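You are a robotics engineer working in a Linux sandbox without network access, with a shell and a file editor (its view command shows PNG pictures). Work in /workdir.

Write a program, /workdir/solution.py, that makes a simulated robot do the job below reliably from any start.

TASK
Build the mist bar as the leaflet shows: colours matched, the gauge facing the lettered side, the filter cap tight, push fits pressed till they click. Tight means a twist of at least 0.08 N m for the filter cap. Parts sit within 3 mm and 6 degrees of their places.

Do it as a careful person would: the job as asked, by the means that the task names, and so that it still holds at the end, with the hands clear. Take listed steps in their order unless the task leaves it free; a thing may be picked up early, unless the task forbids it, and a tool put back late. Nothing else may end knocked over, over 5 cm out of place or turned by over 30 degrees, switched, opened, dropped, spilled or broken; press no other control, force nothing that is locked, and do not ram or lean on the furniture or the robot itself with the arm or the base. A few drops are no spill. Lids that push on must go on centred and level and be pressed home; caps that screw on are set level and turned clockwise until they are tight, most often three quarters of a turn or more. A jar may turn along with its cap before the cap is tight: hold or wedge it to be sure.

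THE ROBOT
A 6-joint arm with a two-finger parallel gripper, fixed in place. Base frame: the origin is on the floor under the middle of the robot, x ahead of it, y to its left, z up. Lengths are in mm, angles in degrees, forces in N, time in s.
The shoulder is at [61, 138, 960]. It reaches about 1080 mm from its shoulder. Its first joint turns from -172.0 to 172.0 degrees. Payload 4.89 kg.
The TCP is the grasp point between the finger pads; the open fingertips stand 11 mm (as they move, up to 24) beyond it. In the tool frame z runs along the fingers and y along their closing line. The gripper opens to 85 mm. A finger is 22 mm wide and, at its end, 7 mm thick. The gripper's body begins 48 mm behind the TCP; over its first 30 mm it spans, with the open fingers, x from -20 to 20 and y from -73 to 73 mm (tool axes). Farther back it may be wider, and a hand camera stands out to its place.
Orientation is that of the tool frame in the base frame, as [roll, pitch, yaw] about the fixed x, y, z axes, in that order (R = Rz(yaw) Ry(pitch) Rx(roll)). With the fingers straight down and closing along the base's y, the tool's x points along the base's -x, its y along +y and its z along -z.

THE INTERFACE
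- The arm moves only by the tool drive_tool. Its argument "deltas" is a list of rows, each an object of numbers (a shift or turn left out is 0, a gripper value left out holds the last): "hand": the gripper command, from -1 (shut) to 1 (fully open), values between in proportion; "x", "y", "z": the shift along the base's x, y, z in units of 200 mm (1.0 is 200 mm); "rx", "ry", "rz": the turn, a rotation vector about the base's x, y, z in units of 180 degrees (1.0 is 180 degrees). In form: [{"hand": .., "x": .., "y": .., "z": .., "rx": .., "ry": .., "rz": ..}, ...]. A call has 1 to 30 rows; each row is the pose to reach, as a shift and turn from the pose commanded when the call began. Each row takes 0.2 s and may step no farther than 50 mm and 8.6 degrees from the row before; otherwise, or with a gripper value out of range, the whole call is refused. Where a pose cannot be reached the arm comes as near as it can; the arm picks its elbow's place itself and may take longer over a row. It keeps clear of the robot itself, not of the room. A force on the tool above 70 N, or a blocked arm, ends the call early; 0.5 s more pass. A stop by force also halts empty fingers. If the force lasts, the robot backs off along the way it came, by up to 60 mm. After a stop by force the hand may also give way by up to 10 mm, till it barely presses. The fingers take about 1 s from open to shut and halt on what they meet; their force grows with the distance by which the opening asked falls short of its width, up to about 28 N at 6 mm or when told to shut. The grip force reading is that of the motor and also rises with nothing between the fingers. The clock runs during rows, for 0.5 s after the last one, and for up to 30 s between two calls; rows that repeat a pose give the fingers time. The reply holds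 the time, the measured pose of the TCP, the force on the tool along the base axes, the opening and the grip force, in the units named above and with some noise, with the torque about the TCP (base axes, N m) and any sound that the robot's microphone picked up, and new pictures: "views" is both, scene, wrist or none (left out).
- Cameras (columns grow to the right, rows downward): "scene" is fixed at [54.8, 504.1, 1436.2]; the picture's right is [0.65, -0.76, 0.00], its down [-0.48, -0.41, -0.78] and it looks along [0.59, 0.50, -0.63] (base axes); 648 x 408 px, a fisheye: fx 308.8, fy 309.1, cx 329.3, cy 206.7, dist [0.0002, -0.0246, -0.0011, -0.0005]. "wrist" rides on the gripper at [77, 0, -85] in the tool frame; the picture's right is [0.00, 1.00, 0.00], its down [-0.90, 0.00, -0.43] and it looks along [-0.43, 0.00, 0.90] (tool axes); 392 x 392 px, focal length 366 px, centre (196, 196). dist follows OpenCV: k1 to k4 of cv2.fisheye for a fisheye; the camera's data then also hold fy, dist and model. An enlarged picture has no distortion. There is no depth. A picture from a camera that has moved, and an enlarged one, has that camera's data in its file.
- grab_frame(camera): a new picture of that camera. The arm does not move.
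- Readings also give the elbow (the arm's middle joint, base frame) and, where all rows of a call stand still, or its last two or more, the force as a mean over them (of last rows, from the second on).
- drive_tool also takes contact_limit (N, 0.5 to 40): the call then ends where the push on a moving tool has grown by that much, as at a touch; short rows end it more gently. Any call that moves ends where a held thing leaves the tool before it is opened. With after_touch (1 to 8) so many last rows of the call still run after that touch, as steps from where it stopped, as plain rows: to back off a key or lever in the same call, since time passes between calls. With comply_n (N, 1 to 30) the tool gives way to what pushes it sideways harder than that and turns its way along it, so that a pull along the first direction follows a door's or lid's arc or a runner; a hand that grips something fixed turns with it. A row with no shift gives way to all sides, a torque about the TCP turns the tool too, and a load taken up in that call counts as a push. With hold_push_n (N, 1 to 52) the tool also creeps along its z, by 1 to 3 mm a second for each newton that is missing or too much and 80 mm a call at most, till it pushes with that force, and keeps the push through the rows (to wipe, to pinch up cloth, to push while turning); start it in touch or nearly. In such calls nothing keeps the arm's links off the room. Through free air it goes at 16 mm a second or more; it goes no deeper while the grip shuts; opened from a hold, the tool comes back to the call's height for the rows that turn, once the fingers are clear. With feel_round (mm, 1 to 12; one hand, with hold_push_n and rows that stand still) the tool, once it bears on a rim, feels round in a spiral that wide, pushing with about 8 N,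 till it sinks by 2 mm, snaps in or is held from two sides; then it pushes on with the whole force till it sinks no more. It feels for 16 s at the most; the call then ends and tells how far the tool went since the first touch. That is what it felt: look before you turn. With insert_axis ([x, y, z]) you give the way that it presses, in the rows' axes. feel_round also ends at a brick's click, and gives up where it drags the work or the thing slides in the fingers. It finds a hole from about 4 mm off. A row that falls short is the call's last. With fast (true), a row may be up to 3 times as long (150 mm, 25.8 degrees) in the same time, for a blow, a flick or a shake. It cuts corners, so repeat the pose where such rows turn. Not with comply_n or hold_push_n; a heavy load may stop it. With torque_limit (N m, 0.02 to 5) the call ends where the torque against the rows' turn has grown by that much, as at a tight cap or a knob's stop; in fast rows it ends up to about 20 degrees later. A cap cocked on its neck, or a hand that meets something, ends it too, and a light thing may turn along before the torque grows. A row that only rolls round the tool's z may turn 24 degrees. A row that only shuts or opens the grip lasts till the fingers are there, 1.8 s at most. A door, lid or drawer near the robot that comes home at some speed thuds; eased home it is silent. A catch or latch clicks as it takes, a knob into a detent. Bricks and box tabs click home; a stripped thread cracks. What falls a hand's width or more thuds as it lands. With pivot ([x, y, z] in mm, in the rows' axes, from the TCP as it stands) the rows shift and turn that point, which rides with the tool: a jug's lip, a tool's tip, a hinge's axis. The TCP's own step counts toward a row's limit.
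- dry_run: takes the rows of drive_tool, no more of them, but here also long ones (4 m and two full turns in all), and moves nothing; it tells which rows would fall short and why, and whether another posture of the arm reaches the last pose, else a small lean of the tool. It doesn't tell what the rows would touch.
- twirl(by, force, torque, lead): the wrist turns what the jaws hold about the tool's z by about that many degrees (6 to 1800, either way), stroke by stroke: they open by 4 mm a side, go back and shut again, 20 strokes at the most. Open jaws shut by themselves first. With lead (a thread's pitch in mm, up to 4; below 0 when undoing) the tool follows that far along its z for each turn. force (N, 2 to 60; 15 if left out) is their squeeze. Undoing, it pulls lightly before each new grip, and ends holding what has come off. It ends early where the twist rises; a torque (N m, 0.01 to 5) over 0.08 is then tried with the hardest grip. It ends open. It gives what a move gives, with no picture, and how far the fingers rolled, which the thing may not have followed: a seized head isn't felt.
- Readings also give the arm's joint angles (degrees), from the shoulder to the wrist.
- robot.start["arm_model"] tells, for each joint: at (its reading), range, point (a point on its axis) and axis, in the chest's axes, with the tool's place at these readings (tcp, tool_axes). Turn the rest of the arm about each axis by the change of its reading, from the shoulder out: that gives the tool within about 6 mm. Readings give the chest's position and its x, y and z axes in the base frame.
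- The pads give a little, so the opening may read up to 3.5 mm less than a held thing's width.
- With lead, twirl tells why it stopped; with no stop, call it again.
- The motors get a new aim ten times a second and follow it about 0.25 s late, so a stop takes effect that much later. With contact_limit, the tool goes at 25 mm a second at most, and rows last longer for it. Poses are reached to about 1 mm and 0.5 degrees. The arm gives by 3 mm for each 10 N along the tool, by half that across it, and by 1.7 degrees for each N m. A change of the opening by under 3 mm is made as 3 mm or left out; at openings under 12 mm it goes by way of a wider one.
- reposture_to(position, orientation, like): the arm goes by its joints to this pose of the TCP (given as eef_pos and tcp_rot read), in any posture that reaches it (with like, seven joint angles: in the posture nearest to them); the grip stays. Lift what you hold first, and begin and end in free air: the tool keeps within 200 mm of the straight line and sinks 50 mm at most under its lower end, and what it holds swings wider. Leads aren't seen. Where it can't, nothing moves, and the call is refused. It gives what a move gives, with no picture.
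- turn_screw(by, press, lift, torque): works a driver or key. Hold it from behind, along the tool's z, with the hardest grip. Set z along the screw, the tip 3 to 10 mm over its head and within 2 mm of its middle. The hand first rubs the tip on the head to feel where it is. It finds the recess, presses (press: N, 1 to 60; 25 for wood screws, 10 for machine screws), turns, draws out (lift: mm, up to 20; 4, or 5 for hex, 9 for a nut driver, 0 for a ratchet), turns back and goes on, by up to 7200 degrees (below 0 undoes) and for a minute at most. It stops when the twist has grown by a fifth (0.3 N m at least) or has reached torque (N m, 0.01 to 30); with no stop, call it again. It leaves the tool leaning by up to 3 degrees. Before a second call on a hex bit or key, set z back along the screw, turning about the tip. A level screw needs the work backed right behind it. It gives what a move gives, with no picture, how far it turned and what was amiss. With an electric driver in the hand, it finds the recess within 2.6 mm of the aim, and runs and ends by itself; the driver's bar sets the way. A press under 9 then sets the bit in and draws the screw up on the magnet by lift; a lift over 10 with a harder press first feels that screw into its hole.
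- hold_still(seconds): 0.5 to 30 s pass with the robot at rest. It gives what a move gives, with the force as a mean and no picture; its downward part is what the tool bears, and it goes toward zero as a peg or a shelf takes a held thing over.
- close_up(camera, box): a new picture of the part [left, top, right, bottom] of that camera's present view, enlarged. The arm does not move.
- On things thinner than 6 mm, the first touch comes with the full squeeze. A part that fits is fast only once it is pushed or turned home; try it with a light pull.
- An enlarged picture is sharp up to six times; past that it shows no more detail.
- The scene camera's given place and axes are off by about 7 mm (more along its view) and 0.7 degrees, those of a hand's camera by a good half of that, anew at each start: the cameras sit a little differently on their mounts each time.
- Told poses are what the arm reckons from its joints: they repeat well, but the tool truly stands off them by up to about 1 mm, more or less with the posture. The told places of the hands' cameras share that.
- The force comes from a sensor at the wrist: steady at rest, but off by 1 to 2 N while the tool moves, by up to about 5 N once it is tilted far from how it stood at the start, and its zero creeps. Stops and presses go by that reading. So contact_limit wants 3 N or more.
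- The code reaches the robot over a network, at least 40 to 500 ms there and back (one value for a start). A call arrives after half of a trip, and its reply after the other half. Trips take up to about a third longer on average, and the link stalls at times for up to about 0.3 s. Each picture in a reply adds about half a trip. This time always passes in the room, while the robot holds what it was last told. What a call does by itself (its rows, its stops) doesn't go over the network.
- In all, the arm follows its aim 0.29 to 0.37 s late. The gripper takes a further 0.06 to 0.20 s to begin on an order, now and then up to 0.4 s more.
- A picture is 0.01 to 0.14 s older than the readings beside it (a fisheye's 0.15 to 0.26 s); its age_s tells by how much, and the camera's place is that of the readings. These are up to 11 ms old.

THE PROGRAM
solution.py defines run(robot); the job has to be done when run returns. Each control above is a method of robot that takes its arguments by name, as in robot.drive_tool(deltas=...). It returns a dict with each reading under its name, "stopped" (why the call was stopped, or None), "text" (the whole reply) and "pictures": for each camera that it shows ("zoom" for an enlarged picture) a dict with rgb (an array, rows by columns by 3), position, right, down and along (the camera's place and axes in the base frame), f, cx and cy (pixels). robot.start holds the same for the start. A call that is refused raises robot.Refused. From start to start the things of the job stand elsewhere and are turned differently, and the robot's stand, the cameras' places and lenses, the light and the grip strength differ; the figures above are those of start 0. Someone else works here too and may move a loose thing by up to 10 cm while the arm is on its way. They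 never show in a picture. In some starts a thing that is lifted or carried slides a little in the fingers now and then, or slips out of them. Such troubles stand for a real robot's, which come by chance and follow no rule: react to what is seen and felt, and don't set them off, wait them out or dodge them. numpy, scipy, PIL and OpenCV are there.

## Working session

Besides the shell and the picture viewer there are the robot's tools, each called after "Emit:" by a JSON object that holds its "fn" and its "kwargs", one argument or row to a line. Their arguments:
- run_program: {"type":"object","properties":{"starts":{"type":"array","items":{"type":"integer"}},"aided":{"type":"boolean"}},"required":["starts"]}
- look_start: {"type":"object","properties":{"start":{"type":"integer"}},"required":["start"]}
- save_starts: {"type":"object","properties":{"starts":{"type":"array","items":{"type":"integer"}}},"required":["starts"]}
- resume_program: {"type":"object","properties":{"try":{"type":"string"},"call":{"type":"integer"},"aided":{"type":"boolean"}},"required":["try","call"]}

Start 0 reads:
clock: 0.0
eef_pos: [503.2, 130.1, 1086.8]
tcp_rot: [180.0, 0.0, 180.0]
contact_force: [0.0, 0.0, 0.0]
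moment: [0.0, 0.0, 0.0]
finger_gap: 85.0
grasp_force: 0.1
joint angles: [-0.5, -6.2, 0.0, 104.1, 97.8, 90.0, -0.5]
elbow: [14.1, 6.9, 1381.9]
chest position: [-0.1, -0.1, 959.9]
chest axes: [[1.0, 0.0002, 0.0], [-0.0002, 1.0, 0.0], [0.0, 0.0, 1.0]]
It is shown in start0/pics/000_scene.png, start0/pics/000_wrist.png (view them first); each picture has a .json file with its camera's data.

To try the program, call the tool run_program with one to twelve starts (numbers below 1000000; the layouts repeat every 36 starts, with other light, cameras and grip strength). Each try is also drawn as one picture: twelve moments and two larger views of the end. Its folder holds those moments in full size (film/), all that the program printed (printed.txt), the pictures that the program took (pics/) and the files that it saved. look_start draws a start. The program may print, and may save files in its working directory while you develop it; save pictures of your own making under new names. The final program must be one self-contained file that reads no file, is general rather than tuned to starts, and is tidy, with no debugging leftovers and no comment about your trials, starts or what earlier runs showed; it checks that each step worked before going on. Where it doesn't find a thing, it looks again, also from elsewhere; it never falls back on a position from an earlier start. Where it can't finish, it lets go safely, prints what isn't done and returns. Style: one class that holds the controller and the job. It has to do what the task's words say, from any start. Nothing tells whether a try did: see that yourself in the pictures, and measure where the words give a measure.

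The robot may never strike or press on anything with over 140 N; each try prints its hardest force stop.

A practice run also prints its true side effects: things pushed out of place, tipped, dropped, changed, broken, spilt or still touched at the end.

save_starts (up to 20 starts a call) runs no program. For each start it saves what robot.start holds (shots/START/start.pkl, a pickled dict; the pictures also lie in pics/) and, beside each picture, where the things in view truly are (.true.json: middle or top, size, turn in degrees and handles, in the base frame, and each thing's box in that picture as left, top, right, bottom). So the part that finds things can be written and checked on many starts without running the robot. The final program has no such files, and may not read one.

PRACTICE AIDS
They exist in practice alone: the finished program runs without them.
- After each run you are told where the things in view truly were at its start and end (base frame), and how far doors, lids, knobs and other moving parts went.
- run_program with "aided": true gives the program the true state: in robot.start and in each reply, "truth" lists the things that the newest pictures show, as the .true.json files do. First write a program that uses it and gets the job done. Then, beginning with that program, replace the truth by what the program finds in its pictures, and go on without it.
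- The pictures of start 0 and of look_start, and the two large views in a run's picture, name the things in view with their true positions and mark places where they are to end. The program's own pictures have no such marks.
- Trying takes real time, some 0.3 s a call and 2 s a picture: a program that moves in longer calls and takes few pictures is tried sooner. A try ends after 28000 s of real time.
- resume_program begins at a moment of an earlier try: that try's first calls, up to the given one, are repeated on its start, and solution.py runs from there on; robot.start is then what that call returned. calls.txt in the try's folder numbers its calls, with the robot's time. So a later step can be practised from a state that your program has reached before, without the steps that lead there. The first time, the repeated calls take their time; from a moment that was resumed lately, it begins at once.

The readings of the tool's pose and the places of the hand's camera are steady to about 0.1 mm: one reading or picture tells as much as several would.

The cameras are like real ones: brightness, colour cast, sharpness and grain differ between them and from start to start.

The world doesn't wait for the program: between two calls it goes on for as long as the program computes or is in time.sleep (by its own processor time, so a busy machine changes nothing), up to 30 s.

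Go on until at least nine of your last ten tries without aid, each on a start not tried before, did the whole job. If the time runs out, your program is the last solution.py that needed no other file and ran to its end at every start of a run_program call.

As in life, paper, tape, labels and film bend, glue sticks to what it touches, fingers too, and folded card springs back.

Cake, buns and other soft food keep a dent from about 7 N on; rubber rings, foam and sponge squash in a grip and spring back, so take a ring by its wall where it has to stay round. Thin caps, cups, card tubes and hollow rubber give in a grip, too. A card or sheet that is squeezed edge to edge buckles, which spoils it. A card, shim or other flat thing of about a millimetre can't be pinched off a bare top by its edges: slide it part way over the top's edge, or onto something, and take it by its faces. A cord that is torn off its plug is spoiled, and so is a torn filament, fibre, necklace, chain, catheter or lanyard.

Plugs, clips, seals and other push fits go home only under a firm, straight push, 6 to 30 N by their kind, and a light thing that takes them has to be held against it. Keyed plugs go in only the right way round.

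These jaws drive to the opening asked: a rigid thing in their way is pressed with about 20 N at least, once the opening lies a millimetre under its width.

```bash
cd /workdir; ls -laR . | head -50; cat start0/pics/*.json; nproc; free -g; python3 -V; pip list 2>/dev/null
```

```text
.:
total 16
drwxr-xr-x  4 agent agent 4096 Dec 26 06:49 .
drwxr-xr-x 22 root  root  4096 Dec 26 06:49 ..
drwxr-xr-x  2 agent agent 4096 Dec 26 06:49 pics
drwxr-xr-x  3 agent agent 4096 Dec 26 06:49 start0

./pics:
total 8
drwxr-xr-x 2 agent agent 4096 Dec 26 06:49 .
drwxr-xr-x 4 agent agent 4096 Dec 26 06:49 ..

./start0:
total 12
drwxr-xr-x 3 agent agent 4096 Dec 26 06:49 .
drwxr-xr-x 4 agent agent 4096 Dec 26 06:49 ..
drwxr-xr-x 2 agent agent 4096 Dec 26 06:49 pics

./start0/pics:
total 592
drwxr-xr-x 2 agent agent   4096 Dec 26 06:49 .
drwxr-xr-x 3 agent agent   4096 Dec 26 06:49 ..
-rw-r--r-- 1 agent agent    272 Jan  1  1970 000_scene.json
-rw-r--r-- 1 agent agent 369017 Jan  1  1970 000_scene.png
-rw-r--r-- 1 agent agent    193 Jan  1  1970 000_wrist.json
-rw-r--r-- 1 agent agent 213558 Jan  1  1970 000_wrist.png
{"position": [54.8, 504.1, 1436.2], "right": [0.6485, -0.7612, 0.0], "down": [-0.4788, -0.4079, -0.7774], "along": [0.5918, 0.5042, -0.629], "f": 308.8, "cx": 329.3, "cy": 206.7, "fy": 309.1, "dist": [0.0002, -0.0246, -0.0011, -0.0005], "model": "fisheye", "age_s": 0.241}{"position": [426.2, 130.5, 1171.6], "right": [-0.0016, 1.0, -0.0005], "down": [0.9029, 0.0017, 0.4298], "along": [0.4298, 0.0002, -0.9029], "f": 366.2, "cx": 196.0, "cy": 196.0, "age_s": 0.04}2
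               total        used        free      shared  buff/cache   available
Mem:               3           0           3           0           0           3
Swap:              0           0           0
Python 3.13.15
```

View /workdir/start0/pics/000_scene.png

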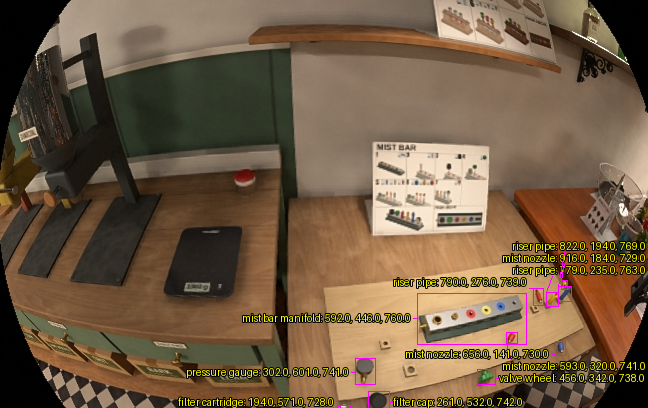

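View /workdir/start0/pics/000_wrist.png

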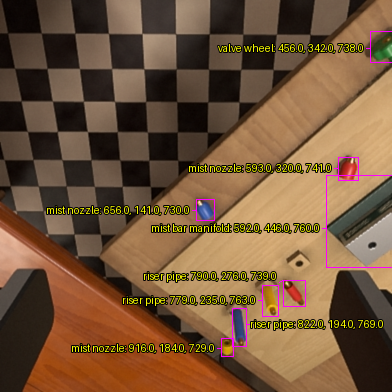

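Emit:
{"fn": "save_starts", "kwargs": {
  "starts": [0,1,2,3,4,5,6,7,8,9,10,11,12,13,14,15,16,17]
}}

```text
shots/0: start.pkl, pics/000_scene.true.json, pics/000_wrist.true.json
shots/1: start.pkl, pics/000_scene.true.json, pics/000_wrist.true.json
shots/2: start.pkl, pics/000_scene.true.json, pics/000_wrist.true.json
shots/3: start.pkl, pics/000_scene.true.json, pics/000_wrist.true.json
shots/4: start.pkl, pics/000_scene.true.json, pics/000_wrist.true.json
shots/5: start.pkl, pics/000_scene.true.json, pics/000_wrist.true.json
shots/6: start.pkl, pics/000_scene.true.json, pics/000_wrist.true.json
shots/7: start.pkl, pics/000_scene.true.json, pics/000_wrist.true.json
shots/8: start.pkl, pics/000_scene.true.json, pics/000_wrist.true.json
shots/9: start.pkl, pics/000_scene.true.json, pics/000_wrist.true.json
shots/10: start.pkl, pics/000_scene.true.json, pics/000_wrist.true.json
shots/11: start.pkl, pics/000_scene.true.json, pics/000_wrist.true.json
shots/12: start.pkl, pics/000_scene.true.json, pics/000_wrist.true.json
shots/13: start.pkl, pics/000_scene.true.json, pics/000_wrist.true.json
shots/14: start.pkl, pics/000_scene.true.json, pics/000_wrist.true.json
shots/15: start.pkl, pics/000_scene.true.json, pics/000_wrist.true.json
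shots/16: start.pkl, pics/000_scene.true.json, pics/000_wrist.true.json
shots/17: start.pkl, pics/000_scene.true.json, pics/000_wrist.true.json
```

Emit:
{"fn": "look_start", "kwargs": {
  "start": 1
}}

```text
clock: 0.0
eef_pos: [476.3, 4.6, 992.7]
tcp_rot: [-180.0, 0.1, -180.0]
contact_force: [0.0, 0.0, 0.0]
moment: [0.0, 0.0, 0.0]
finger_gap: 85.3
grasp_force: 0.1
joint angles: [-18.1, -9.5, 0.0, 121.2, 111.7, 90.0, -18.2]
elbow: [-5.1, 29.1, 1379.1]
chest position: [0.1, -0.0, 959.9]
chest axes: [[1.0, 0.0002, 0.0], [-0.0002, 1.0, 0.0], [0.0, 0.0, 1.0]]
pictures: runs/002_start1/pics/000_scene.png, runs/002_start1/pics/000_wrist.png
```

View /workdir/runs/002_start1/pics/000_scene.png

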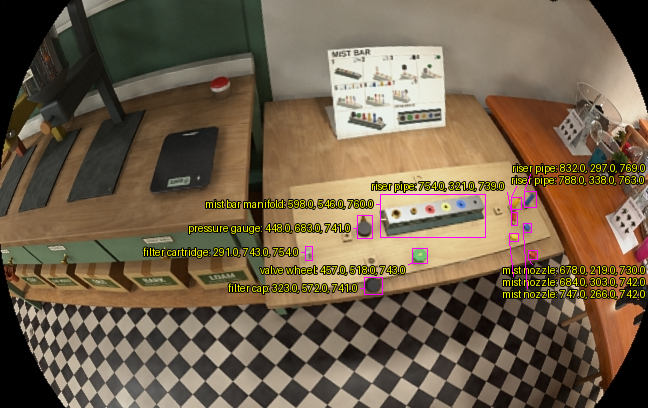

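View /workdir/runs/002_start1/pics/000_wrist.png

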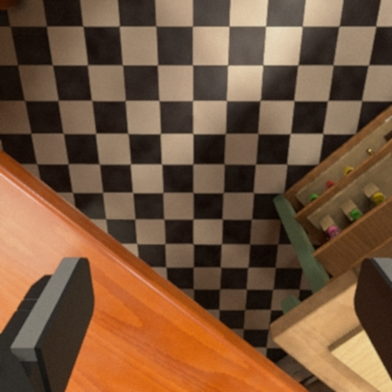

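Emit:
{"fn": "save_starts", "kwargs": {
  "starts": [18,19,20,21,22,23,24,25,26,27,28,29,30,31,32,33,34,35]
}}

```text
shots/18: start.pkl, pics/000_scene.true.json, pics/000_wrist.true.json
shots/19: start.pkl, pics/000_scene.true.json, pics/000_wrist.true.json
shots/20: start.pkl, pics/000_scene.true.json, pics/000_wrist.true.json
shots/21: start.pkl, pics/000_scene.true.json, pics/000_wrist.true.json
shots/22: start.pkl, pics/000_scene.true.json, pics/000_wrist.true.json
shots/23: start.pkl, pics/000_scene.true.json, pics/000_wrist.true.json
shots/24: start.pkl, pics/000_scene.true.json, pics/000_wrist.true.json
shots/25: start.pkl, pics/000_scene.true.json, pics/000_wrist.true.json
shots/26: start.pkl, pics/000_scene.true.json, pics/000_wrist.true.json
shots/27: start.pkl, pics/000_scene.true.json, pics/000_wrist.true.json
shots/28: start.pkl, pics/000_scene.true.json, pics/000_wrist.true.json
shots/29: start.pkl, pics/000_scene.true.json, pics/000_wrist.true.json
shots/30: start.pkl, pics/000_scene.true.json, pics/000_wrist.true.json
shots/31: start.pkl, pics/000_scene.true.json, pics/000_wrist.true.json
shots/32: start.pkl, pics/000_scene.true.json, pics/000_wrist.true.json
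shots/33: start.pkl, pics/000_scene.true.json, pics/000_wrist.true.json
shots/34: start.pkl, pics/000_scene.true.json, pics/000_wrist.true.json
shots/35: start.pkl, pics/000_scene.true.json, pics/000_wrist.true.json
```

```bash
cd /workdir; cat > solution.py <<'E'
import numpy as np
from PIL import Image
def run(robot):
    print(robot.start.keys())
    print(robot.start.get('truth'))
    for i,box in enumerate([[365,135,495,240],[370,145,435,195],[425,145,490,195],[370,175,470,210],[375,200,490,235],[410,280,530,350],[510,260,600,360],[335,330,430,408],[440,320,540,400]]):
        r=robot.close_up(camera='scene',box=box)
        p=r['pictures']['zoom']
        print({k:v for k,v in p.items() if k!='rgb'},p['rgb'].shape, r['text'])
E
```

```text
(no output)
```

Emit:
{"fn": "run_program", "kwargs": {
  "starts": [0],
  "aided": true
}}

```text
start 0: the program ran to its end; ended at 2 s after 9 calls; force stops 0; side effects: none; picture: runs/004_start0/film.png
truly, at the start (base frame, mm): mist bar manifold middle [592.0, 446.0, 760.0], turned -43.0 degrees; filter cartridge middle [194.0, 571.0, 728.0], turned -41.0 degrees; riser pipe middle [790.0, 276.0, 739.0], turned -54.0 degrees; mist nozzle middle [593.0, 320.0, 741.0], turned -97.0 degrees; riser pipe middle [779.0, 235.0, 763.0], turned -43.0 degrees; mist nozzle middle [916.0, 184.0, 729.0], turned -88.0 degrees; riser pipe middle [822.0, 194.0, 769.0], turned -43.0 degrees; mist nozzle middle [656.0, 141.0, 730.0], turned 119.0 degrees; filter cap middle [261.0, 532.0, 742.0], turned 116.0 degrees; valve wheel middle [456.0, 342.0, 738.0], turned 133.0 degrees; pressure gauge middle [302.0, 601.0, 741.0], turned 122.0 degrees
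truly, at the end (base frame, mm): mist bar manifold middle [592.0, 446.0, 760.0], turned -43.0 degrees; filter cartridge middle [194.0, 571.0, 728.0], turned -41.0 degrees; riser pipe middle [790.0, 276.0, 739.0], turned -54.0 degrees; mist nozzle middle [593.0, 320.0, 741.0], turned -97.0 degrees; riser pipe middle [779.0, 235.0, 763.0], turned -43.0 degrees; mist nozzle middle [916.0, 184.0, 729.0], turned -88.0 degrees; riser pipe middle [822.0, 194.0, 769.0], turned -43.0 degrees; mist nozzle middle [656.0, 141.0, 730.0], turned 119.0 degrees; filter cap middle [261.0, 532.0, 742.0], turned 116.0 degrees; valve wheel middle [456.0, 342.0, 738.0], turned 133.0 degrees; pressure gauge middle [302.0, 601.0, 741.0], turned 122.0 degrees
42, -0.629 ]), 'f': 1313.8, 'cx': -152.8, 'cy': 418.1, 'age_s': 0.241} (648, 648, 3) 4.25 times; it has an f, cx and cy of its own
{'position': array([  54.8,  504.1, 1436.2]), 'right': array([ 0.6485, -0.7612,  0.    ]), 'down': array([-0.4788, -0.4079, -0.7774]), 'along': array([ 0.5918,  0.5042, -0.629 ]), 'f': 2417.3, 'cx': -273.4, 'cy': 624.6, 'age_s': 0.226} (648, 648, 3) 7.83 times; it has an f, cx and cy of its own
{'position': array([  54.8,  504.1, 1436.2]), 'right': array([ 0.6485, -0.7612,  0.    ]), 'down': array([-0.4788, -0.4079, -0.7774]), 'along': array([ 0.5918,  0.5042, -0.629 ]), 'f': 2417.3, 'cx': -768.6, 'cy': 641.9, 'age_s': 0.253} (648, 648, 3) 7.83 times; it has an f, cx and cy of its own
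{'position': array([  54.8,  504.1, 1436.2]), 'right': array([ 0.6485, -0.7612,  0.    ]), 'down': array([-0.4788, -0.4079, -0.7774]), 'along': array([ 0.5918,  0.5042, -0.629 ]), 'f': 1801.7, 'cx': -239.2, 'cy': 413.2, 'age_s': 0.247} (648, 648, 3) 5.83 times; it has an f, cx and cy of its own
{'position': array([  54.8,  504.1, 1436.2]), 'right': array([ 0.6485, -0.7612,  0.    ]), 'down': array([-0.4788, -0.4079, -0.7774]), 'along': array([ 0.5918,  0.5042, -0.629 ]), 'f': 1517.1, 'cx': -226.6, 'cy': 265.2, 'age_s': 0.241} (648, 648, 3) 4.91 times; it has an f, cx and cy of its own
{'position': array([  54.8,  504.1, 1436.2]), 'right': array([ 0.6485, -0.7612,  0.    ]), 'down': array([-0.4788, -0.4079, -0.7774]), 'along': array([ 0.5918,  0.5042, -0.629 ]), 'f': 1123.5, 'cx': -306.8, 'cy': -155.8, 'age_s': 0.225} (648, 648, 3) 3.64 times; it has an f, cx and cy of its own
{'position': array([  54.8,  504.1, 1436.2]), 'right': array([ 0.6485, -0.7612,  0.    ]), 'down': array([-0.4788, -0.4079, -0.7774]), 'along': array([ 0.5918,  0.5042, -0.629 ]), 'f': 804.5, 'cx': -541.8, 'cy': -92.5, 'age_s': 0.253} (648, 648, 3) 2.61 times; it has an f, cx and cy of its own
{'position': array([  54.8,  504.1, 1436.2]), 'right': array([ 0.6485, -0.7612,  0.    ]), 'down': array([-0.4788, -0.4079, -0.7774]), 'along': array([ 0.5918,  0.5042, -0.629 ]), 'f': 1686.5, 'cx': -33.0, 'cy': -711.5, 'age_s': 0.224} (648, 648, 3) 5.46 times; it has an f, cx and cy of its own
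{'position': array([  54.8,  504.1, 1436.2]), 'right': array([ 0.6485, -0.7612,  0.    ]), 'down': array([-0.4788, -0.4079, -0.7774]), 'along': array([ 0.5918,  0.5042, -0.629 ]), 'f': 1036.0, 'cx': -408.9, 'cy': -369.1, 'age_s': 0.228} (648, 648, 3) 3.35 times; it has an f, cx and cy of its own
```

```bash
cd /workdir; ls -R runs/004_start0; head -c 3000 runs/004_start0/printed.txt; cat runs/004_start0/calls.txt
```

```text
runs/004_start0:
calls.txt
film
film.png
pics
printed.txt
solution.py

runs/004_start0/film:
00_0s.png
01_0s.png
02_0s.png
03_0s.png
04_0s.png
05_0s.png
06_2s.png
07_2s.png
08_2s.png
09_2s.png
10_2s.png
11_2s.png

runs/004_start0/pics:
000_scene.json
000_scene.png
000_wrist.json
000_wrist.png
001_zoom.json
001_zoom.png
002_zoom.json
002_zoom.png
003_zoom.json
003_zoom.png
004_zoom.json
004_zoom.png
005_zoom.json
005_zoom.png
006_zoom.json
006_zoom.png
007_zoom.json
007_zoom.png
008_zoom.json
008_zoom.png
009_zoom.json
009_zoom.png
dict_keys(['stopped', 'text', 'clock', 'eef_pos', 'tcp_rot', 'contact_force', 'moment', 'finger_gap', 'grasp_force', 'joint angles', 'elbow', 'chest position', 'chest axes', 'truth', 'pictures', 'arm_model'])
[{'name': 'mist bar manifold', 'centre': [592.0, 446.0, 760.0], 'size': [321.0, 80.0, 56.0], 'yaw': -43.0, 'tilt': 0, 'foot_top_z': [732.0, 788.0]}, {'name': 'filter cartridge', 'centre': [194.0, 571.0, 728.0], 'size': [16.0, 16.0, 44.0], 'yaw': -41.0, 'tilt': 90, 'foot_top_z': [717.0, 739.0]}, {'name': 'riser pipe', 'centre': [790.0, 276.0, 739.0], 'size': [15.0, 15.0, 51.0], 'yaw': -54.0, 'tilt': 90, 'foot_top_z': [731.0, 748.0]}, {'name': 'mist nozzle', 'centre': [593.0, 320.0, 741.0], 'size': [19.0, 19.0, 26.0], 'yaw': -97.0, 'tilt': 90, 'foot_top_z': [730.0, 752.0]}, {'name': 'riser pipe', 'centre': [779.0, 235.0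, 763.0], 'size': [15.0, 15.0, 63.0], 'yaw': -43.0, 'tilt': 0, 'foot_top_z': [732.0, 795.0]}, {'name': 'mist nozzle', 'centre': [916.0, 184.0, 729.0], 'size': [19.0, 19.0, 26.0], 'yaw': -88.0, 'tilt': 90, 'foot_top_z': [716.0, 743.0]}, {'name': 'riser pipe', 'centre': [822.0, 194.0, 769.0], 'size': [15.0, 15.0, 75.0], 'yaw': -43.0, 'tilt': 0, 'foot_top_z': [732.0, 807.0]}, {'name': 'mist nozzle', 'centre': [656.0, 141.0, 730.0], 'size': [19.0, 19.0, 26.0], 'yaw': 119.0, 'tilt': 90, 'foot_top_z': [716.0, 743.0]}, {'name': 'filter cap', 'centre': [261.0, 532.0, 742.0], 'size': [36.0, 36.0, 31.0], 'yaw': 116.0, 'tilt': 26, 'foot_top_z': [718.0, 766.0]}, {'name': 'valve wheel', 'centre': [456.0, 342.0, 738.0], 'size': [38.0, 38.0, 22.0], 'yaw': 133.0, 'tilt': 90, 'foot_top_z': [712.0, 765.0]}, {'name': 'pressure gauge', 'centre': [302.0, 601.0, 741.0], 'size': [40.0, 18.0, 63.0], 'yaw': 122.0, 'tilt': 90, 'foot_top_z': [732.0, 750.0]}]
{'position': array([  54.8,  504.1, 1436.2]), 'right': array([ 0.6485, -0.7612,  0.    ]), 'down': array([-0.4788, -0.4079, -0.7774]), 'along': array([ 0.5918,  0.5042, -0.629 ]), 'f': 1313.8, 'cx': -152.8, 'cy': 418.1, 'age_s': 0.241} (648, 648, 3) 4.25 times; it has an f, cx and cy of its own
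{'position': array([  54.8,  504.1, 1436.2]), 'right': array([ 0.6485, -0.7612,  0.    ]), 'down': array([-0.4788, -0.4079, -0.7774]), 'along': array([ 0.5918,  0.5042, -0.629 ]), 'f': 2417.3, 'cx': -273.4, 'cy': 624.6, 'age_s': 0.226} (648, 648, 3) 7.83 times; it has an f, cx and cy of its own
{'position': array([  54.8,  504.1, 1436.2]), 'right': array([ 0.6485, -0.7612,  0.    ]), 'down': array([-0.4788, -0.4079, -0.7774]), 'along': array([ 0.5918,  0.5042, -0.629 ]), 'f': 2417.3, 'cx': -768.6, 'cy': 641.9, 'age_s': 0.253} (648, 648, 3) 7.83 times; it has an f, cx and cy of its own
{'position': array([  54.8,  504.1, 1436.2]), 'right': array([ 0.6485, -0.7612,  0.    ]), 'down': array([-0.4788, -0.4079, -0.7774]), 'along': array([ 0.5918,  0.5042, -0.629 ]), 'f': 1801.7, 'cx': -239.2, 'cy': 413.2, 'age_s': 0.247} (648, 648, 3) 5.83 times; it has an f, cx and cy of its own
{'position': array([  54.8,  504.1, 1 0.1 s close_up
2 0.3 s close_up
3 0.6 s close_up
4 0.9 s close_up
5 1.1 s close_up
6 1.4 s close_up
7 1.6 s close_up
8 2.0 s close_up
9 2.3 s close_up
```

View /workdir/runs/004_start0/film.png

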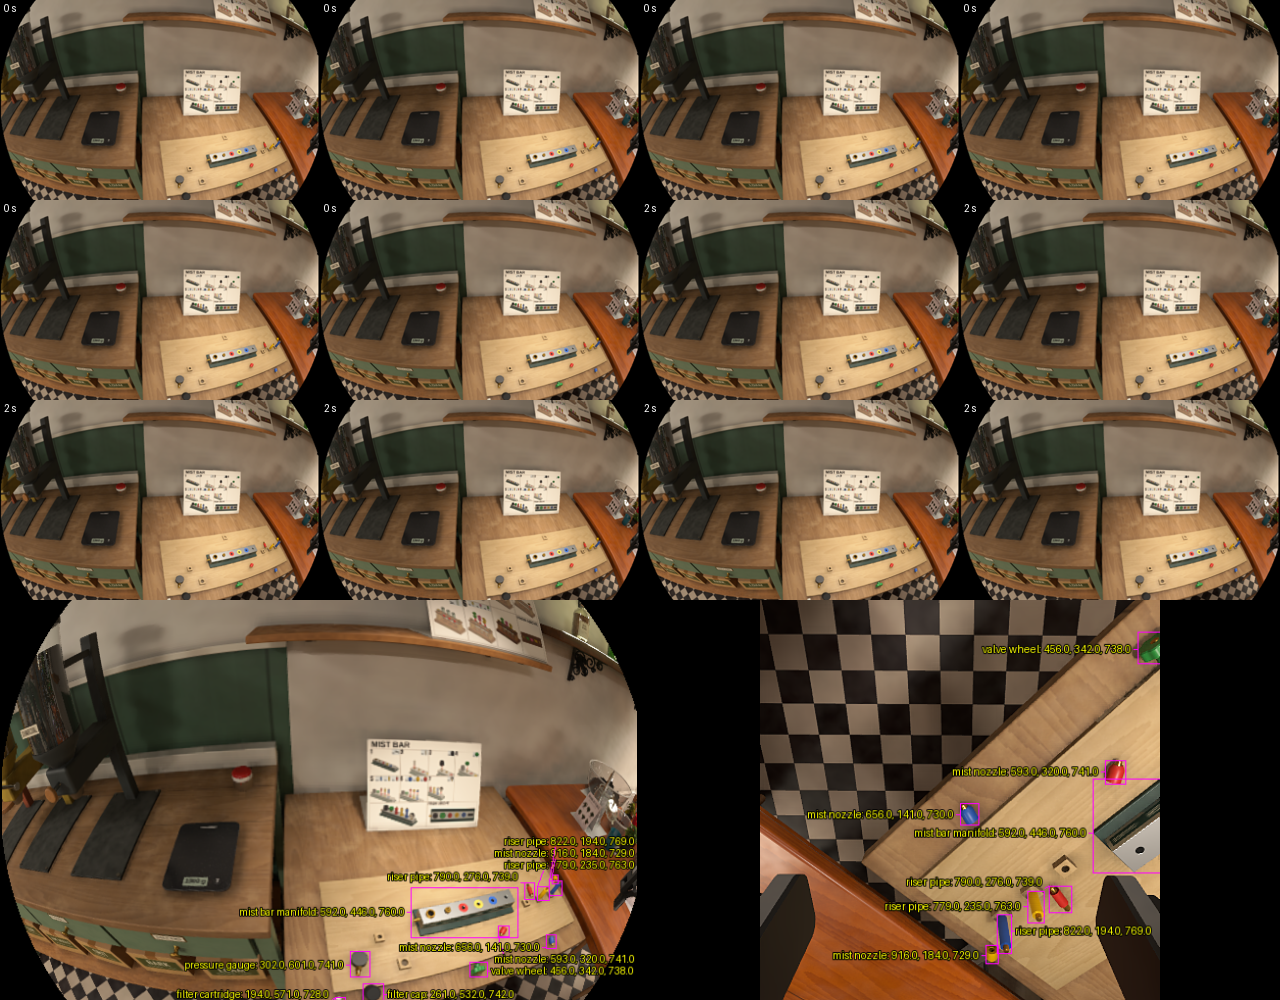

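View /workdir/runs/004_start0/pics/001_zoom.png

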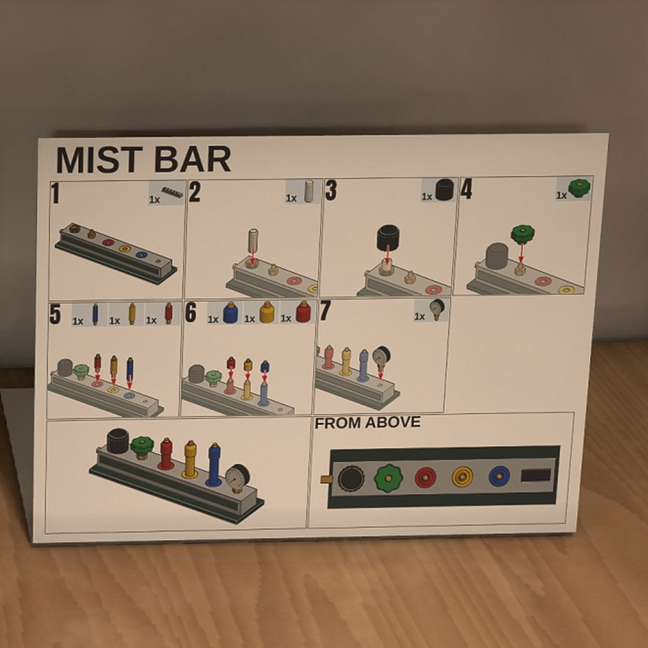

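View /workdir/runs/004_start0/pics/006_zoom.png

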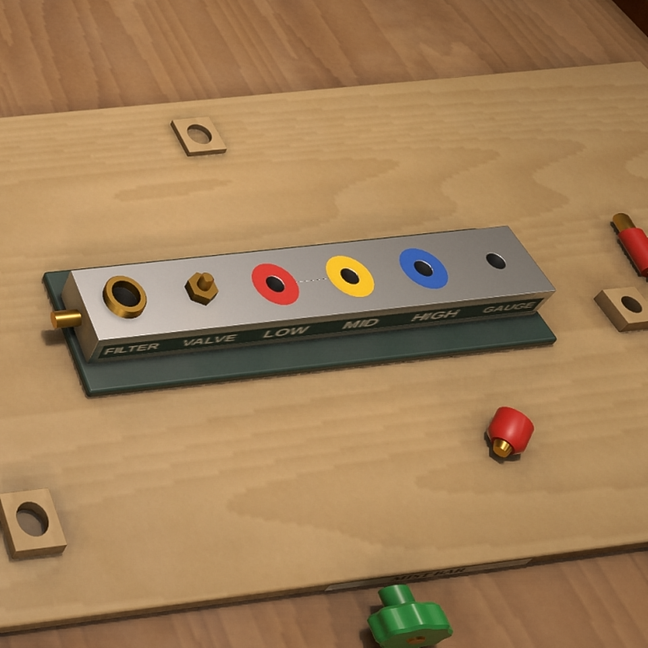

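View /workdir/runs/004_start0/pics/007_zoom.png

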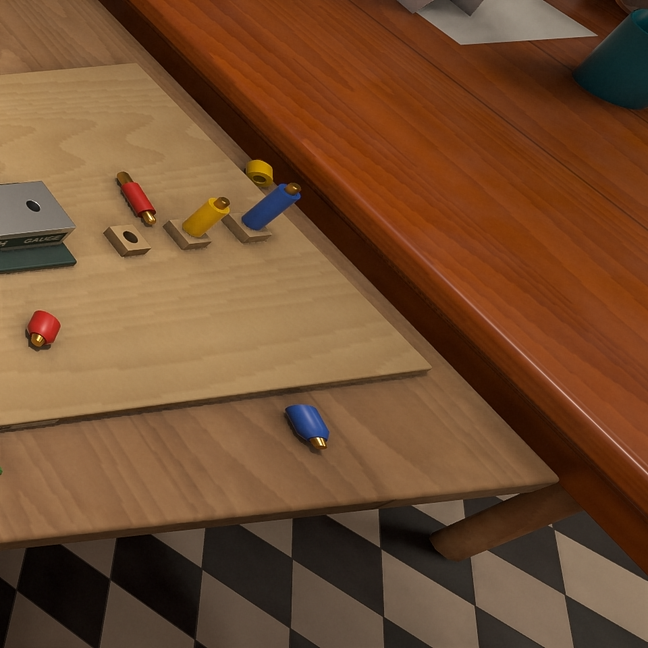

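View /workdir/runs/004_start0/pics/008_zoom.png

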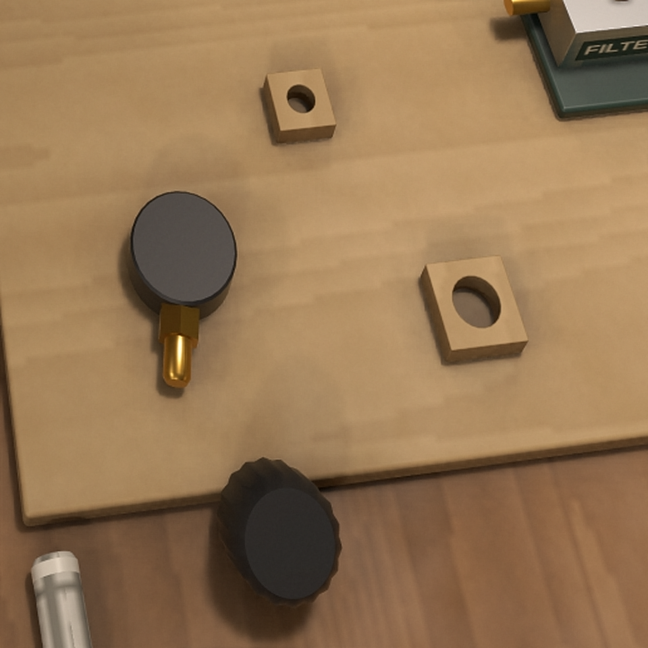

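```bash
cd /workdir; cat > survey.py <<'E'
import json,pickle,numpy as np
for s in range(36):
    T={}
    a=json.load(open(f'shots/{s}/pics/000_scene.true.json'))['things']
    d=pickle.load(open(f'shots/{s}/start.pkl','rb'))
    m=[t for t in a if 'manifold' in t['name']][0]
    c=np.array(m['centre']);y=np.radians(m['yaw'])
    R=np.array([[np.cos(y),np.sin(y),0],[-np.sin(y),np.cos(y),0],[0,0,1]])
    c[2]=m['foot_top_z'][0]
    out=[]
    for t in a:
        if t is m: continue
        p=R@(np.array(t['centre'])-c)
        n={'filter cartridge':'F','riser pipe':'R%d'%t['size'][2],'mist nozzle':'N','filter cap':'C','valve wheel':'W','pressure gauge':'G'}.get(t['name'],t['name'])
        out.append(f"{n}({p[0]:.0f},{p[1]:.0f},{p[2]:.0f} t{t['tilt']})")
    print(s,c,m['yaw'],[int(x) for x in m['size']],len(a),' '.join(out))
E
python3 survey.py
```

```text
0 [592. 446. 732.] -43.0 [321, 80, 56] 11 F(-376,-180,-4 t90) R51(261,11,7 t90) N(87,-91,9 t90) R63(281,-27,31 t0) N(416,29,-3 t90) R75(340,-27,37 t0) N(255,-179,-2 t90) C(-301,-163,10 t26) W(-29,-169,6 t90) G(-318,-84,9 t90)
1 [598. 546. 732.] -43.0 [321, 80, 56] 11 F(-359,-65,22 t0) R51(268,-58,7 t90) N(282,-185,-2 t90) R63(281,-23,31 t0) N(229,-119,10 t90) R75(341,-23,37 t0) N(300,-103,10 t90) C(-219,-169,9 t24) W(-84,-117,11 t0) G(-203,-2,9 t90)
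2 [521. 494. 732.] -45.0 [321, 80, 56] 12 F(-206,-175,10 t0) R51(307,-57,7 t90) N(327,78,9 t90) R63(281,-25,31 t0) N(375,-55,9 t90) R75(342,-25,37 t0) N(57,74,9 t90) C(-259,-58,15 t0) W(-87,84,11 t0) G(27,-74,9 t90) mist bar board(6,10,0 t0)
3 [627. 665. 732.] 139.0 [321, 80, 56] 11 F(-15,131,22 t0) R51(-303,91,7 t90) N(-192,-102,9 t90) R63(-277,52,31 t0) N(-200,78,9 t90) R75(-337,53,37 t0) N(-138,133,9 t90) C(155,116,15 t0) W(51,-128,11 t0) G(368,129,9 t90)
4 [663. 423. 732.] -45.0 [321, 80, 56] 11 F(-344,-123,22 t0) R51(309,15,7 t90) N(168,135,9 t90) R63(281,-25,31 t0) N(422,-100,-3 t90) R75(340,-25,37 t0) N(264,95,9 t90) C(36,-100,15 t0) W(-276,78,11 t0) G(-164,-76,9 t90)
5 [595. 453. 732.] -56.0 [321, 80, 56] 11 F(-259,8,22 t0) R51(278,9,7 t90) N(314,-89,-3 t90) R63(292,61,31 t0) N(341,-48,10 t90) R75(351,72,37 t0) N(90,206,9 t90) C(-301,-101,15 t0) W(58,145,11 t0) G(-3,-133,5 t99)
6 [583. 423. 732.] -45.0 [321, 80, 56] 11 F(-196,36,22 t0) R51(292,22,7 t90) N(247,-173,-3 t90) R63(280,-27,31 t0) N(280,95,10 t90) R75(341,-27,37 t0) N(356,-70,10 t90) C(-93,112,15 t0) W(6,-94,11 t0) G(-152,-145,9 t90)
7 [635. 621. 732.] -44.0 [321, 80, 56] 11 F(14,-174,-4 t90) R51(324,3,7 t90) N(140,-200,-3 t90) R63(280,-27,31 t0) N(310,-151,9 t90) R75(340,-27,37 t0) N(-28,-188,-3 t90) C(-320,-24,15 t0) W(-12,99,11 t0) G(-205,64,9 t90)
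8 [545. 516. 732.] 158.0 [321, 80, 56] 12 F(182,-142,22 t0) R51(-240,114,7 t90) N(-313,120,9 t90) R63(-278,182,31 t0) N(-179,247,9 t90) R75(-333,207,37 t0) N(-20,180,9 t90) C(234,2,15 t0) W(-203,-79,0 t5) G(176,87,9 t90) mist bar board(-44,34,0 t0)
9 [644. 439. 732.] 139.0 [321, 80, 56] 5 R75(-358,34,37 t0) C(112,-130,15 t0) W(50,115,11 t0) G(216,-138,9 t90)
10 [509. 577. 732.] -54.0 [321, 80, 56] 11 F(-209,-256,10 t0) R51(298,36,7 t90) N(171,160,9 t90) R63(342,-6,31 t0) N(355,111,9 t90) R75(400,5,37 t0) N(432,-22,9 t90) C(-253,-200,15 t0) W(25,-201,0 t5) G(104,-149,9 t90)
11 [627. 459. 732.] -45.0 [321, 80, 56] 11 F(-328,-65,22 t0) R51(212,-48,7 t90) N(123,115,9 t90) R63(281,-25,31 t0) N(-62,-176,-3 t90) R75(342,-25,37 t0) N(109,-168,-3 t90) C(-214,116,15 t0) W(-66,202,-1 t0) G(-138,-71,9 t90)
12 [676. 533. 732.] -52.0 [321, 80, 56] 10 F(-217,-22,22 t0) N(68,-197,-3 t90) R63(298,-15,31 t0) N(196,87,9 t90) R75(357,-11,37 t0) N(77,-82,9 t90) C(-269,13,15 t0) W(-183,96,11 t0) G(-329,-55,9 t90)
13 [543. 538. 732.] -42.0 [321, 80, 56] 10 F(-230,33,22 t0) R51(317,-76,7 t90) R63(281,-23,31 t0) N(428,-117,-3 t90) R75(342,-22,37 t0) N(41,-111,9 t90) C(-263,-133,15 t0) W(-161,151,11 t0) G(7,74,9 t90)
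14 [578. 518. 732.] -45.0 [321, 80, 56] 12 F(-326,-125,22 t0) R51(258,-67,7 t90) N(299,50,9 t90) R63(281,-25,31 t0) N(129,-163,-3 t90) R75(341,-25,37 t0) N(332,-90,9 t90) C(-258,-172,3 t0) W(-123,112,11 t0) G(-153,-161,5 t92) mist bar board(6,10,0 t0)
15 [521. 505. 732.] 138.0 [321, 80, 56] 12 F(181,111,22 t0) R51(-321,-33,7 t90) N(-209,-158,9 t90) R63(-284,23,31 t0) N(145,71,10 t90) R75(-344,27,37 t0) N(-246,-105,10 t90) C(219,8,15 t0) W(118,-170,11 t0) G(281,132,0 t104) mist bar board(-13,-30,0 t0)
16 [513. 490. 732.] -46.0 [321, 80, 56] 10 F(-294,-82,22 t0) R51(252,7,7 t90) N(391,-48,9 t90) R63(280,-25,31 t0) R75(341,-24,37 t0) N(198,-126,9 t90) C(-74,115,15 t0) W(26,-161,0 t4) G(-149,122,9 t90)
17 [576. 581. 732.] -68.0 [321, 80, 56] 11 F(167,-116,-4 t90) R51(261,59,7 t90) N(68,-121,9 t90) R63(289,96,31 t0) N(265,-86,-3 t90) R75(345,119,37 t0) N(206,19,9 t90) C(-249,-74,15 t0) W(261,199,11 t0) G(-205,-257,9 t90)
18 [628. 550. 732.] 96.0 [321, 80, 56] 11 F(-154,149,22 t0) R51(-267,-76,7 t90) N(-185,-117,9 t90) R63(-286,-116,31 t0) N(-309,72,-3 t90) R75(-333,-153,37 t0) N(-378,-217,-3 t90) C(150,325,15 t0) W(-224,-211,11 t0) G(-63,181,9 t90)
19 [705. 495. 732.] -48.0 [321, 80, 56] 11 F(-200,-146,22 t0) R51(241,-34,7 t90) N(378,-137,9 t90) R63(280,-25,31 t0) N(180,-192,-3 t90) R75(340,-25,37 t0) N(149,-74,9 t90) C(-268,-227,3 t0) W(-32,114,11 t0) G(-284,78,9 t90)
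20 [639. 477. 732.] -45.0 [321, 80, 56] 11 F(-235,80,22 t0) R51(317,-54,7 t90) N(227,-193,-3 t90) R63(280,-25,31 t0) N(334,23,9 t90) R75(339,-25,37 t0) N(419,-161,-3 t90) C(-292,-54,15 t0) W(96,137,11 t0) G(-8,-104,9 t90)
21 [715. 558. 732.] -47.0 [321, 80, 56] 11 F(-362,-57,22 t0) R51(244,-31,7 t90) N(177,158,9 t90) R63(280,-23,31 t0) N(9,-167,-3 t90) R75(340,-23,37 t0) N(203,-66,9 t90) C(-191,-139,15 t0) W(-291,-39,11 t0) G(-190,-0,9 t90)
22 [639. 401. 732.] -145.0 [321, 80, 56] 12 F(-27,-341,22 t0) R51(-29,196,7 t90) N(-159,92,9 t90) R63(-48,226,31 t0) N(-231,-18,-3 t90) R75(-58,286,37 t0) N(-202,167,9 t90) C(164,-164,10 t25) W(-148,-213,11 t0) G(-13,-176,9 t90) mist bar board(-35,-50,0 t0)
23 [664. 412. 732.] -44.0 [321, 80, 56] 11 F(-194,132,22 t0) R51(304,-60,7 t90) R63(280,-23,31 t0) N(187,79,9 t90) R75(340,-23,37 t0) N(65,-99,9 t90) C(-318,-9,15 t0) W(-134,-150,11 t0) G(-7,-68,9 t90) mist bar board(5,11,0 t0)
24 [626. 488. 732.] -31.0 [321, 80, 56] 12 F(-70,-96,22 t0) R51(242,-98,7 t90) N(423,-110,-3 t90) R63(295,-68,31 t0) N(56,-153,-3 t90) R75(353,-82,37 t0) N(-84,-125,-3 t90) C(-358,-61,6 t89) W(288,104,11 t0) G(-82,165,9 t90) mist bar board(37,32,0 t0)
25 [592. 426. 732.] -45.0 [321, 80, 56] 11 F(78,-187,10 t0) R51(254,-59,7 t90) N(124,-185,-3 t90) R63(281,-25,31 t0) N(192,73,9 t90) R75(340,-25,37 t0) N(132,112,9 t90) C(-105,-168,9 t23) W(44,150,11 t0) G(-156,-180,-3 t90)
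26 [744. 416. 732.] 136.0 [321, 80, 56] 11 F(-90,86,22 t0) R51(-227,-26,7 t90) N(-137,132,9 t90) R63(-245,21,31 t0) N(-326,83,9 t90) R75(-304,20,37 t0) N(-278,125,9 t90) C(399,109,15 t0) W(-173,-156,11 t0) G(39,-81,9 t90)
27 [509. 546. 732.] -37.0 [321, 80, 56] 11 F(-403,-78,22 t0) R51(279,7,7 t90) N(190,151,9 t90) R63(267,-43,31 t0) N(17,98,9 t90) R75(328,-50,37 t0) N(59,-120,9 t90) C(-200,43,15 t0) W(-131,-111,11 t0) G(-11,-98,9 t90)
28 [612. 490. 732.] 136.0 [321, 80, 56] 10 R51(-285,-69,7 t90) N(-316,-106,9 t90) R63(-288,-4,31 t0) N(-260,-163,9 t90) R75(-348,-2,37 t0) N(-218,-119,9 t90) C(285,-83,15 t0) W(-131,-112,11 t0) G(210,-144,9 t90)
29 [655. 439. 732.] -24.0 [321, 80, 56] 10 F(21,-142,22 t0) R51(288,-96,7 t90) N(201,-206,9 t90) R63(267,-135,31 t0) R75(322,-156,37 t0) N(64,-231,-3 t90) C(-338,-72,3 t0) W(238,50,11 t0) G(-266,39,9 t90)
30 [666. 572. 732.] 20.0 [321, 80, 56] 11 F(-223,17,22 t0) R51(4,-287,7 t90) N(-39,-201,9 t90) R63(24,-246,31 t0) N(-271,8,-3 t90) R75(49,-301,37 t0) N(-79,-403,-3 t90) C(-85,198,15 t0) W(-183,-124,4 t55) G(-223,114,9 t90)
31 [667. 615. 732.] -47.0 [321, 80, 56] 11 F(-277,-175,-4 t90) R51(249,-48,7 t90) N(211,-208,-3 t90) R63(280,-23,31 t0) N(-102,-229,-3 t90) R75(340,-22,37 t0) N(84,78,10 t90) C(-172,-116,15 t0) W(254,79,11 t0) G(-385,-132,10 t116)
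32 [693. 448. 732.] 151.0 [321, 80, 56] 11 F(160,-152,22 t0) R51(-231,166,7 t90) N(38,181,-3 t90) R63(-264,128,31 t0) N(-46,143,9 t90) R75(-322,146,37 t0) N(-276,217,9 t90) C(254,16,15 t0) W(-150,-92,11 t0) G(185,-71,9 t90)
33 [635. 537. 732.] -45.0 [321, 80, 56] 11 F(-240,-83,22 t0) R51(221,-24,25 t0) N(84,77,9 t90) R63(281,-25,31 t0) N(44,92,9 t90) R75(341,-24,37 t0) N(95,-115,9 t90) C(-69,-168,9 t25) W(158,130,11 t0) G(-218,-7,9 t90)
34 [548. 407. 732.] -65.0 [321, 80, 56] 11 F(-158,77,22 t0) R51(191,118,7 t90) N(113,190,9 t90) R63(256,116,31 t0) N(241,211,9 t90) R75(311,137,37 t0) N(398,20,-3 t90) C(-276,24,15 t0) W(-218,117,11 t0) G(-232,-194,9 t90)
35 [672. 396. 732.] -47.0 [321, 80, 56] 10 F(-197,-6,22 t0) R51(231,5,7 t90) N(230,108,9 t90) R63(280,-26,31 t0) N(-61,75,9 t90) R75(340,-26,37 t0) C(-356,-140,15 t0) W(306,60,11 t0) G(-296,-12,9 t90)
```

```bash
cd /workdir; mkdir -p tmp; cat > mont.py <<'E'
import pickle,numpy as np,cv2
for k in range(3):
    ims=[]
    for s in range(k*12,k*12+12):
        d=pickle.load(open(f'shots/{s}/start.pkl','rb'))
        p=d['pictures']['scene']
        im=p['rgb'][...,::-1].copy()
        cv2.putText(im,str(s),(10,30),0,1,(0,255,255),2)
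        ims.append(cv2.resize(im,(486,306),interpolation=cv2.INTER_AREA))
        print(s,p['position'],p['along'],p['f'],p['rgb'].shape,d['eef_pos'],d['chest position'],d['arm_model']['point'][1],d['pictures']['wrist']['f'])
    M=np.vstack([np.hstack(ims[i*3:i*3+3]) for i in range(4)])
    cv2.imwrite(f'tmp/m{k}.png',M)
E
python3 mont.py
```

```text
0 [  54.8  504.1 1436.2] [ 0.5918  0.5042 -0.629 ] 308.8 (408, 648, 3) [503.2, 130.1, 1086.8] [-0.1, -0.1, 959.9] [61.2, 138.0, 0.0] 366.2
1 [  53.8  502.9 1434.7] [ 0.4609  0.3529 -0.8142] 308.8 (408, 648, 3) [476.3, 4.6, 992.7] [0.1, -0.0, 959.9] [103.0, 131.1, 0.0] 366.2
2 [  50.   647.7 1433.5] [-0.0014 -0.2874 -0.9578] 308.8 (408, 648, 3) [399.8, 234.2, 1050.8] [-0.0, 0.1, 960.0] [22.8, 132.9, 0.0] 366.2
3 [ 225.2  505.1 1437.8] [ 0.6429  0.6253 -0.4424] 308.8 (408, 648, 3) [275.3, 456.8, 1071.6] [-0.1, -0.1, 960.1] [-44.7, 89.9, 0.0] 366.2
4 [  54.   653.  1434.8] [ 0.4825  0.3654 -0.796 ] 308.8 (408, 648, 3) [181.1, 457.7, 1071.3] [-0.0, -0.1, 959.9] [-58.0, 71.6, 0.0] 366.2
5 [ 227.4  502.2 1278.6] [ 0.901   0.2632 -0.3449] 308.8 (408, 648, 3) [400.5, 166.8, 1046.6] [0.2, 0.1, 960.1] [47.0, 137.4, 0.0] 366.2
6 [ 227.8  498.2 1279.4] [ 0.9445 -0.2265 -0.2381] 308.8 (408, 648, 3) [520.1, 46.2, 1068.5] [0.0, -0.0, 959.9] [86.7, 135.4, 0.0] 366.2
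7 [ 227.8  650.8 1439.1] [ 0.9565  0.0932 -0.2763] 308.8 (408, 648, 3) [351.4, 487.7, 1079.9] [-0.2, -0.2, 960.1] [-38.4, 96.7, 0.0] 366.2
8 [ 406.2  500.1 1276. ] [ 0.7581  0.0145 -0.652 ] 308.8 (408, 648, 3) [401.3, 335.1, 1021.2] [-0.0, -0.1, 959.9] [-5.2, 121.6, 0.0] 366.2
9 [ 404.2 -646.1 1435.6] [ 0.5184  0.4831 -0.7056] 308.8 (408, 648, 3) [199.8, 544.7, 1071.7] [-0.1, 0.0, 960.0] [-61.6, 65.2, 0.0] 366.2
10 [ 399.5  500.  1273.2] [-0.0572  0.0053 -0.9983] 308.8 (408, 648, 3) [138.7, 524.8, 1008.9] [0.0, -0.2, 959.9] [-66.9, 54.3, 0.0] 366.2
11 [ 220.9  645.9 1274.3] [ 0.1063 -0.495  -0.8624] 308.8 (408, 648, 3) [530.3, -3.4, 980.6] [-0.1, -0.1, 960.0] [100.3, 132.0, 0.0] 366.2
12 [ 406.3 -494.8 1440.9] [ 0.7645  0.6416 -0.0634] 308.8 (408, 648, 3) [227.5, 475.3, 1027.2] [-0.1, 0.0, 960.0] [-53.3, 78.8, 0.0] 366.2
13 [  56.1  651.3 1436.2] [ 0.7509  0.1648 -0.6395] 308.8 (408, 648, 3) [223.6, 399.8, 1041.3] [0.1, -0.0, 960.0] [-45.2, 89.3, 0.0] 366.2
14 [ 401.4  643.3 1434.7] [ 0.1381 -0.7044 -0.6963] 308.8 (408, 648, 3) [332.6, 469.8, 1023.8] [-0.1, -0.0, 959.9] [-38.5, 96.6, 0.0] 366.2
15 [ 396.6  646.2 1435.1] [-0.4246 -0.473  -0.772 ] 308.8 (408, 648, 3) [451.8, 252.0, 1054.5] [-0.1, -0.0, 960.0] [21.9, 132.6, 0.0] 366.2
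16 [ 404.3 -496.4 1435.5] [ 0.5306  0.438  -0.7257] 308.8 (408, 648, 3) [547.7, 119.3, 1012.6] [0.0, -0.1, 960.2] [64.2, 137.9, 0.0] 366.2
17 [ 222.9  499.9 1433.7] [ 3.532e-01 -7.000e-04 -9.356e-01] 308.8 (408, 648, 3) [104.1, 488.2, 1045.0] [0.1, 0.2, 960.1] [-68.8, 49.6, 0.0] 366.2
18 [ 222.2  502.5 1273.9] [ 0.2712  0.3096 -0.9114] 308.8 (408, 648, 3) [354.0, 267.8, 1061.6] [0.1, 0.1, 960.0] [6.8, 127.4, 0.0] 366.2
19 [ 400.5  643.4 1276.6] [ 0.0578 -0.8073 -0.5872] 308.8 (408, 648, 3) [341.6, 533.5, 983.6] [-0.1, 0.0, 960.2] [-44.6, 90.1, 0.0] 366.2
20 [ 406.2 -645.1 1439.2] [ 0.7557  0.5988 -0.2652] 308.8 (408, 648, 3) [543.6, 137.7, 1077.0] [0.1, -0.1, 960.0] [58.9, 138.0, 0.0] 366.2
21 [ 405.3  502.1 1275.5] [ 0.6489  0.2572 -0.7161] 308.8 (408, 648, 3) [447.6, 281.2, 1015.1] [0.0, -0.1, 960.1] [13.6, 130.0, 0.0] 366.2
22 [ 405.7  645.2 1277.9] [ 0.6981 -0.584  -0.4142] 308.8 (408, 648, 3) [496.5, 301.2, 1044.9] [-0.1, -0.2, 960.1] [12.9, 129.7, 0.0] 366.2
23 [ 405.3  644.7 1438.2] [ 0.6439 -0.6571 -0.392 ] 308.8 (408, 648, 3) [538.9, 153.2, 987.6] [-0.1, 0.0, 960.0] [54.7, 137.9, 0.0] 366.2
24 [  49.9 -492.  1279.4] [-0.0096  0.9703 -0.2416] 308.8 (408, 648, 3) [389.7, 282.8, 986.7] [-0.0, 0.3, 960.0] [6.9, 127.4, 0.0] 366.2
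25 [ 405.9  501.7 1275.9] [ 0.714   0.2023 -0.6703] 308.8 (408, 648, 3) [179.3, 424.2, 1073.2] [0.1, -0.1, 960.1] [-55.1, 76.1, 0.0] 366.2
26 [ 226.2  649.3 1276.2] [ 0.7701 -0.0804 -0.6328] 308.8 (408, 648, 3) [265.9, 357.7, 1087.6] [0.2, 0.1, 960.0] [-30.8, 103.9, 0.0] 366.2
27 [ 224.9  651.4 1275.1] [ 0.6087  0.1772 -0.7734] 308.8 (408, 648, 3) [191.2, 514.7, 1053.2] [0.1, -0.0, 959.9] [-60.8, 66.7, 0.0] 366.2
28 [ 396.8 -645.  1435.7] [-0.3897  0.6072 -0.6924] 308.8 (408, 648, 3) [524.5, 197.0, 1086.2] [-0.2, -0.0, 960.0] [41.7, 136.8, 0.0] 366.2
29 [  50.5 -641.9 1281.4] [0.061  0.9981 0.0079] 308.8 (408, 648, 3) [600.7, -64.2, 1044.1] [0.1, -0.0, 960.1] [109.9, 128.6, 0.0] 366.2
30 [ 223.2 -646.2 1434.9] [ 0.401   0.4593 -0.7926] 308.8 (408, 648, 3) [398.3, 280.5, 1064.6] [-0.1, 0.1, 960.0] [8.5, 128.0, 0.0] 366.2
31 [ 227.6  649.4 1438.6] [ 0.9409 -0.071  -0.3311] 308.8 (408, 648, 3) [433.7, 16.7, 981.9] [-0.1, -0.1, 960.1] [103.7, 130.9, 0.0] 366.2
32 [ 405.5  501.4 1434.8] [ 0.6375  0.1607 -0.7535] 308.8 (408, 648, 3) [493.6, 211.6, 1086.3] [-0.0, 0.0, 960.1] [36.2, 135.9, 0.0] 366.2
33 [ 223.3  504.6 1442.7] [ 0.3983  0.5626 -0.7245] 308.8 (408, 648, 3) [253.8, 449.1, 1004.2] [-0.0, 0.1, 959.9] [-46.9, 87.3, 0.0] 366.2
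34 [ 226.6  496.4 1278. ] [ 0.8047 -0.4345 -0.4045] 308.8 (408, 648, 3) [227.8, 385.7, 1021.3] [0.1, -0.1, 959.9] [-42.4, 92.5, 0.0] 366.2
35 [  53.5  651.3 1434.1] [ 0.4295  0.1524 -0.8901] 308.8 (408, 648, 3) [222.1, 427.4, 1079.4] [0.0, 0.1, 960.1] [-49.0, 84.6, 0.0] 366.2
```

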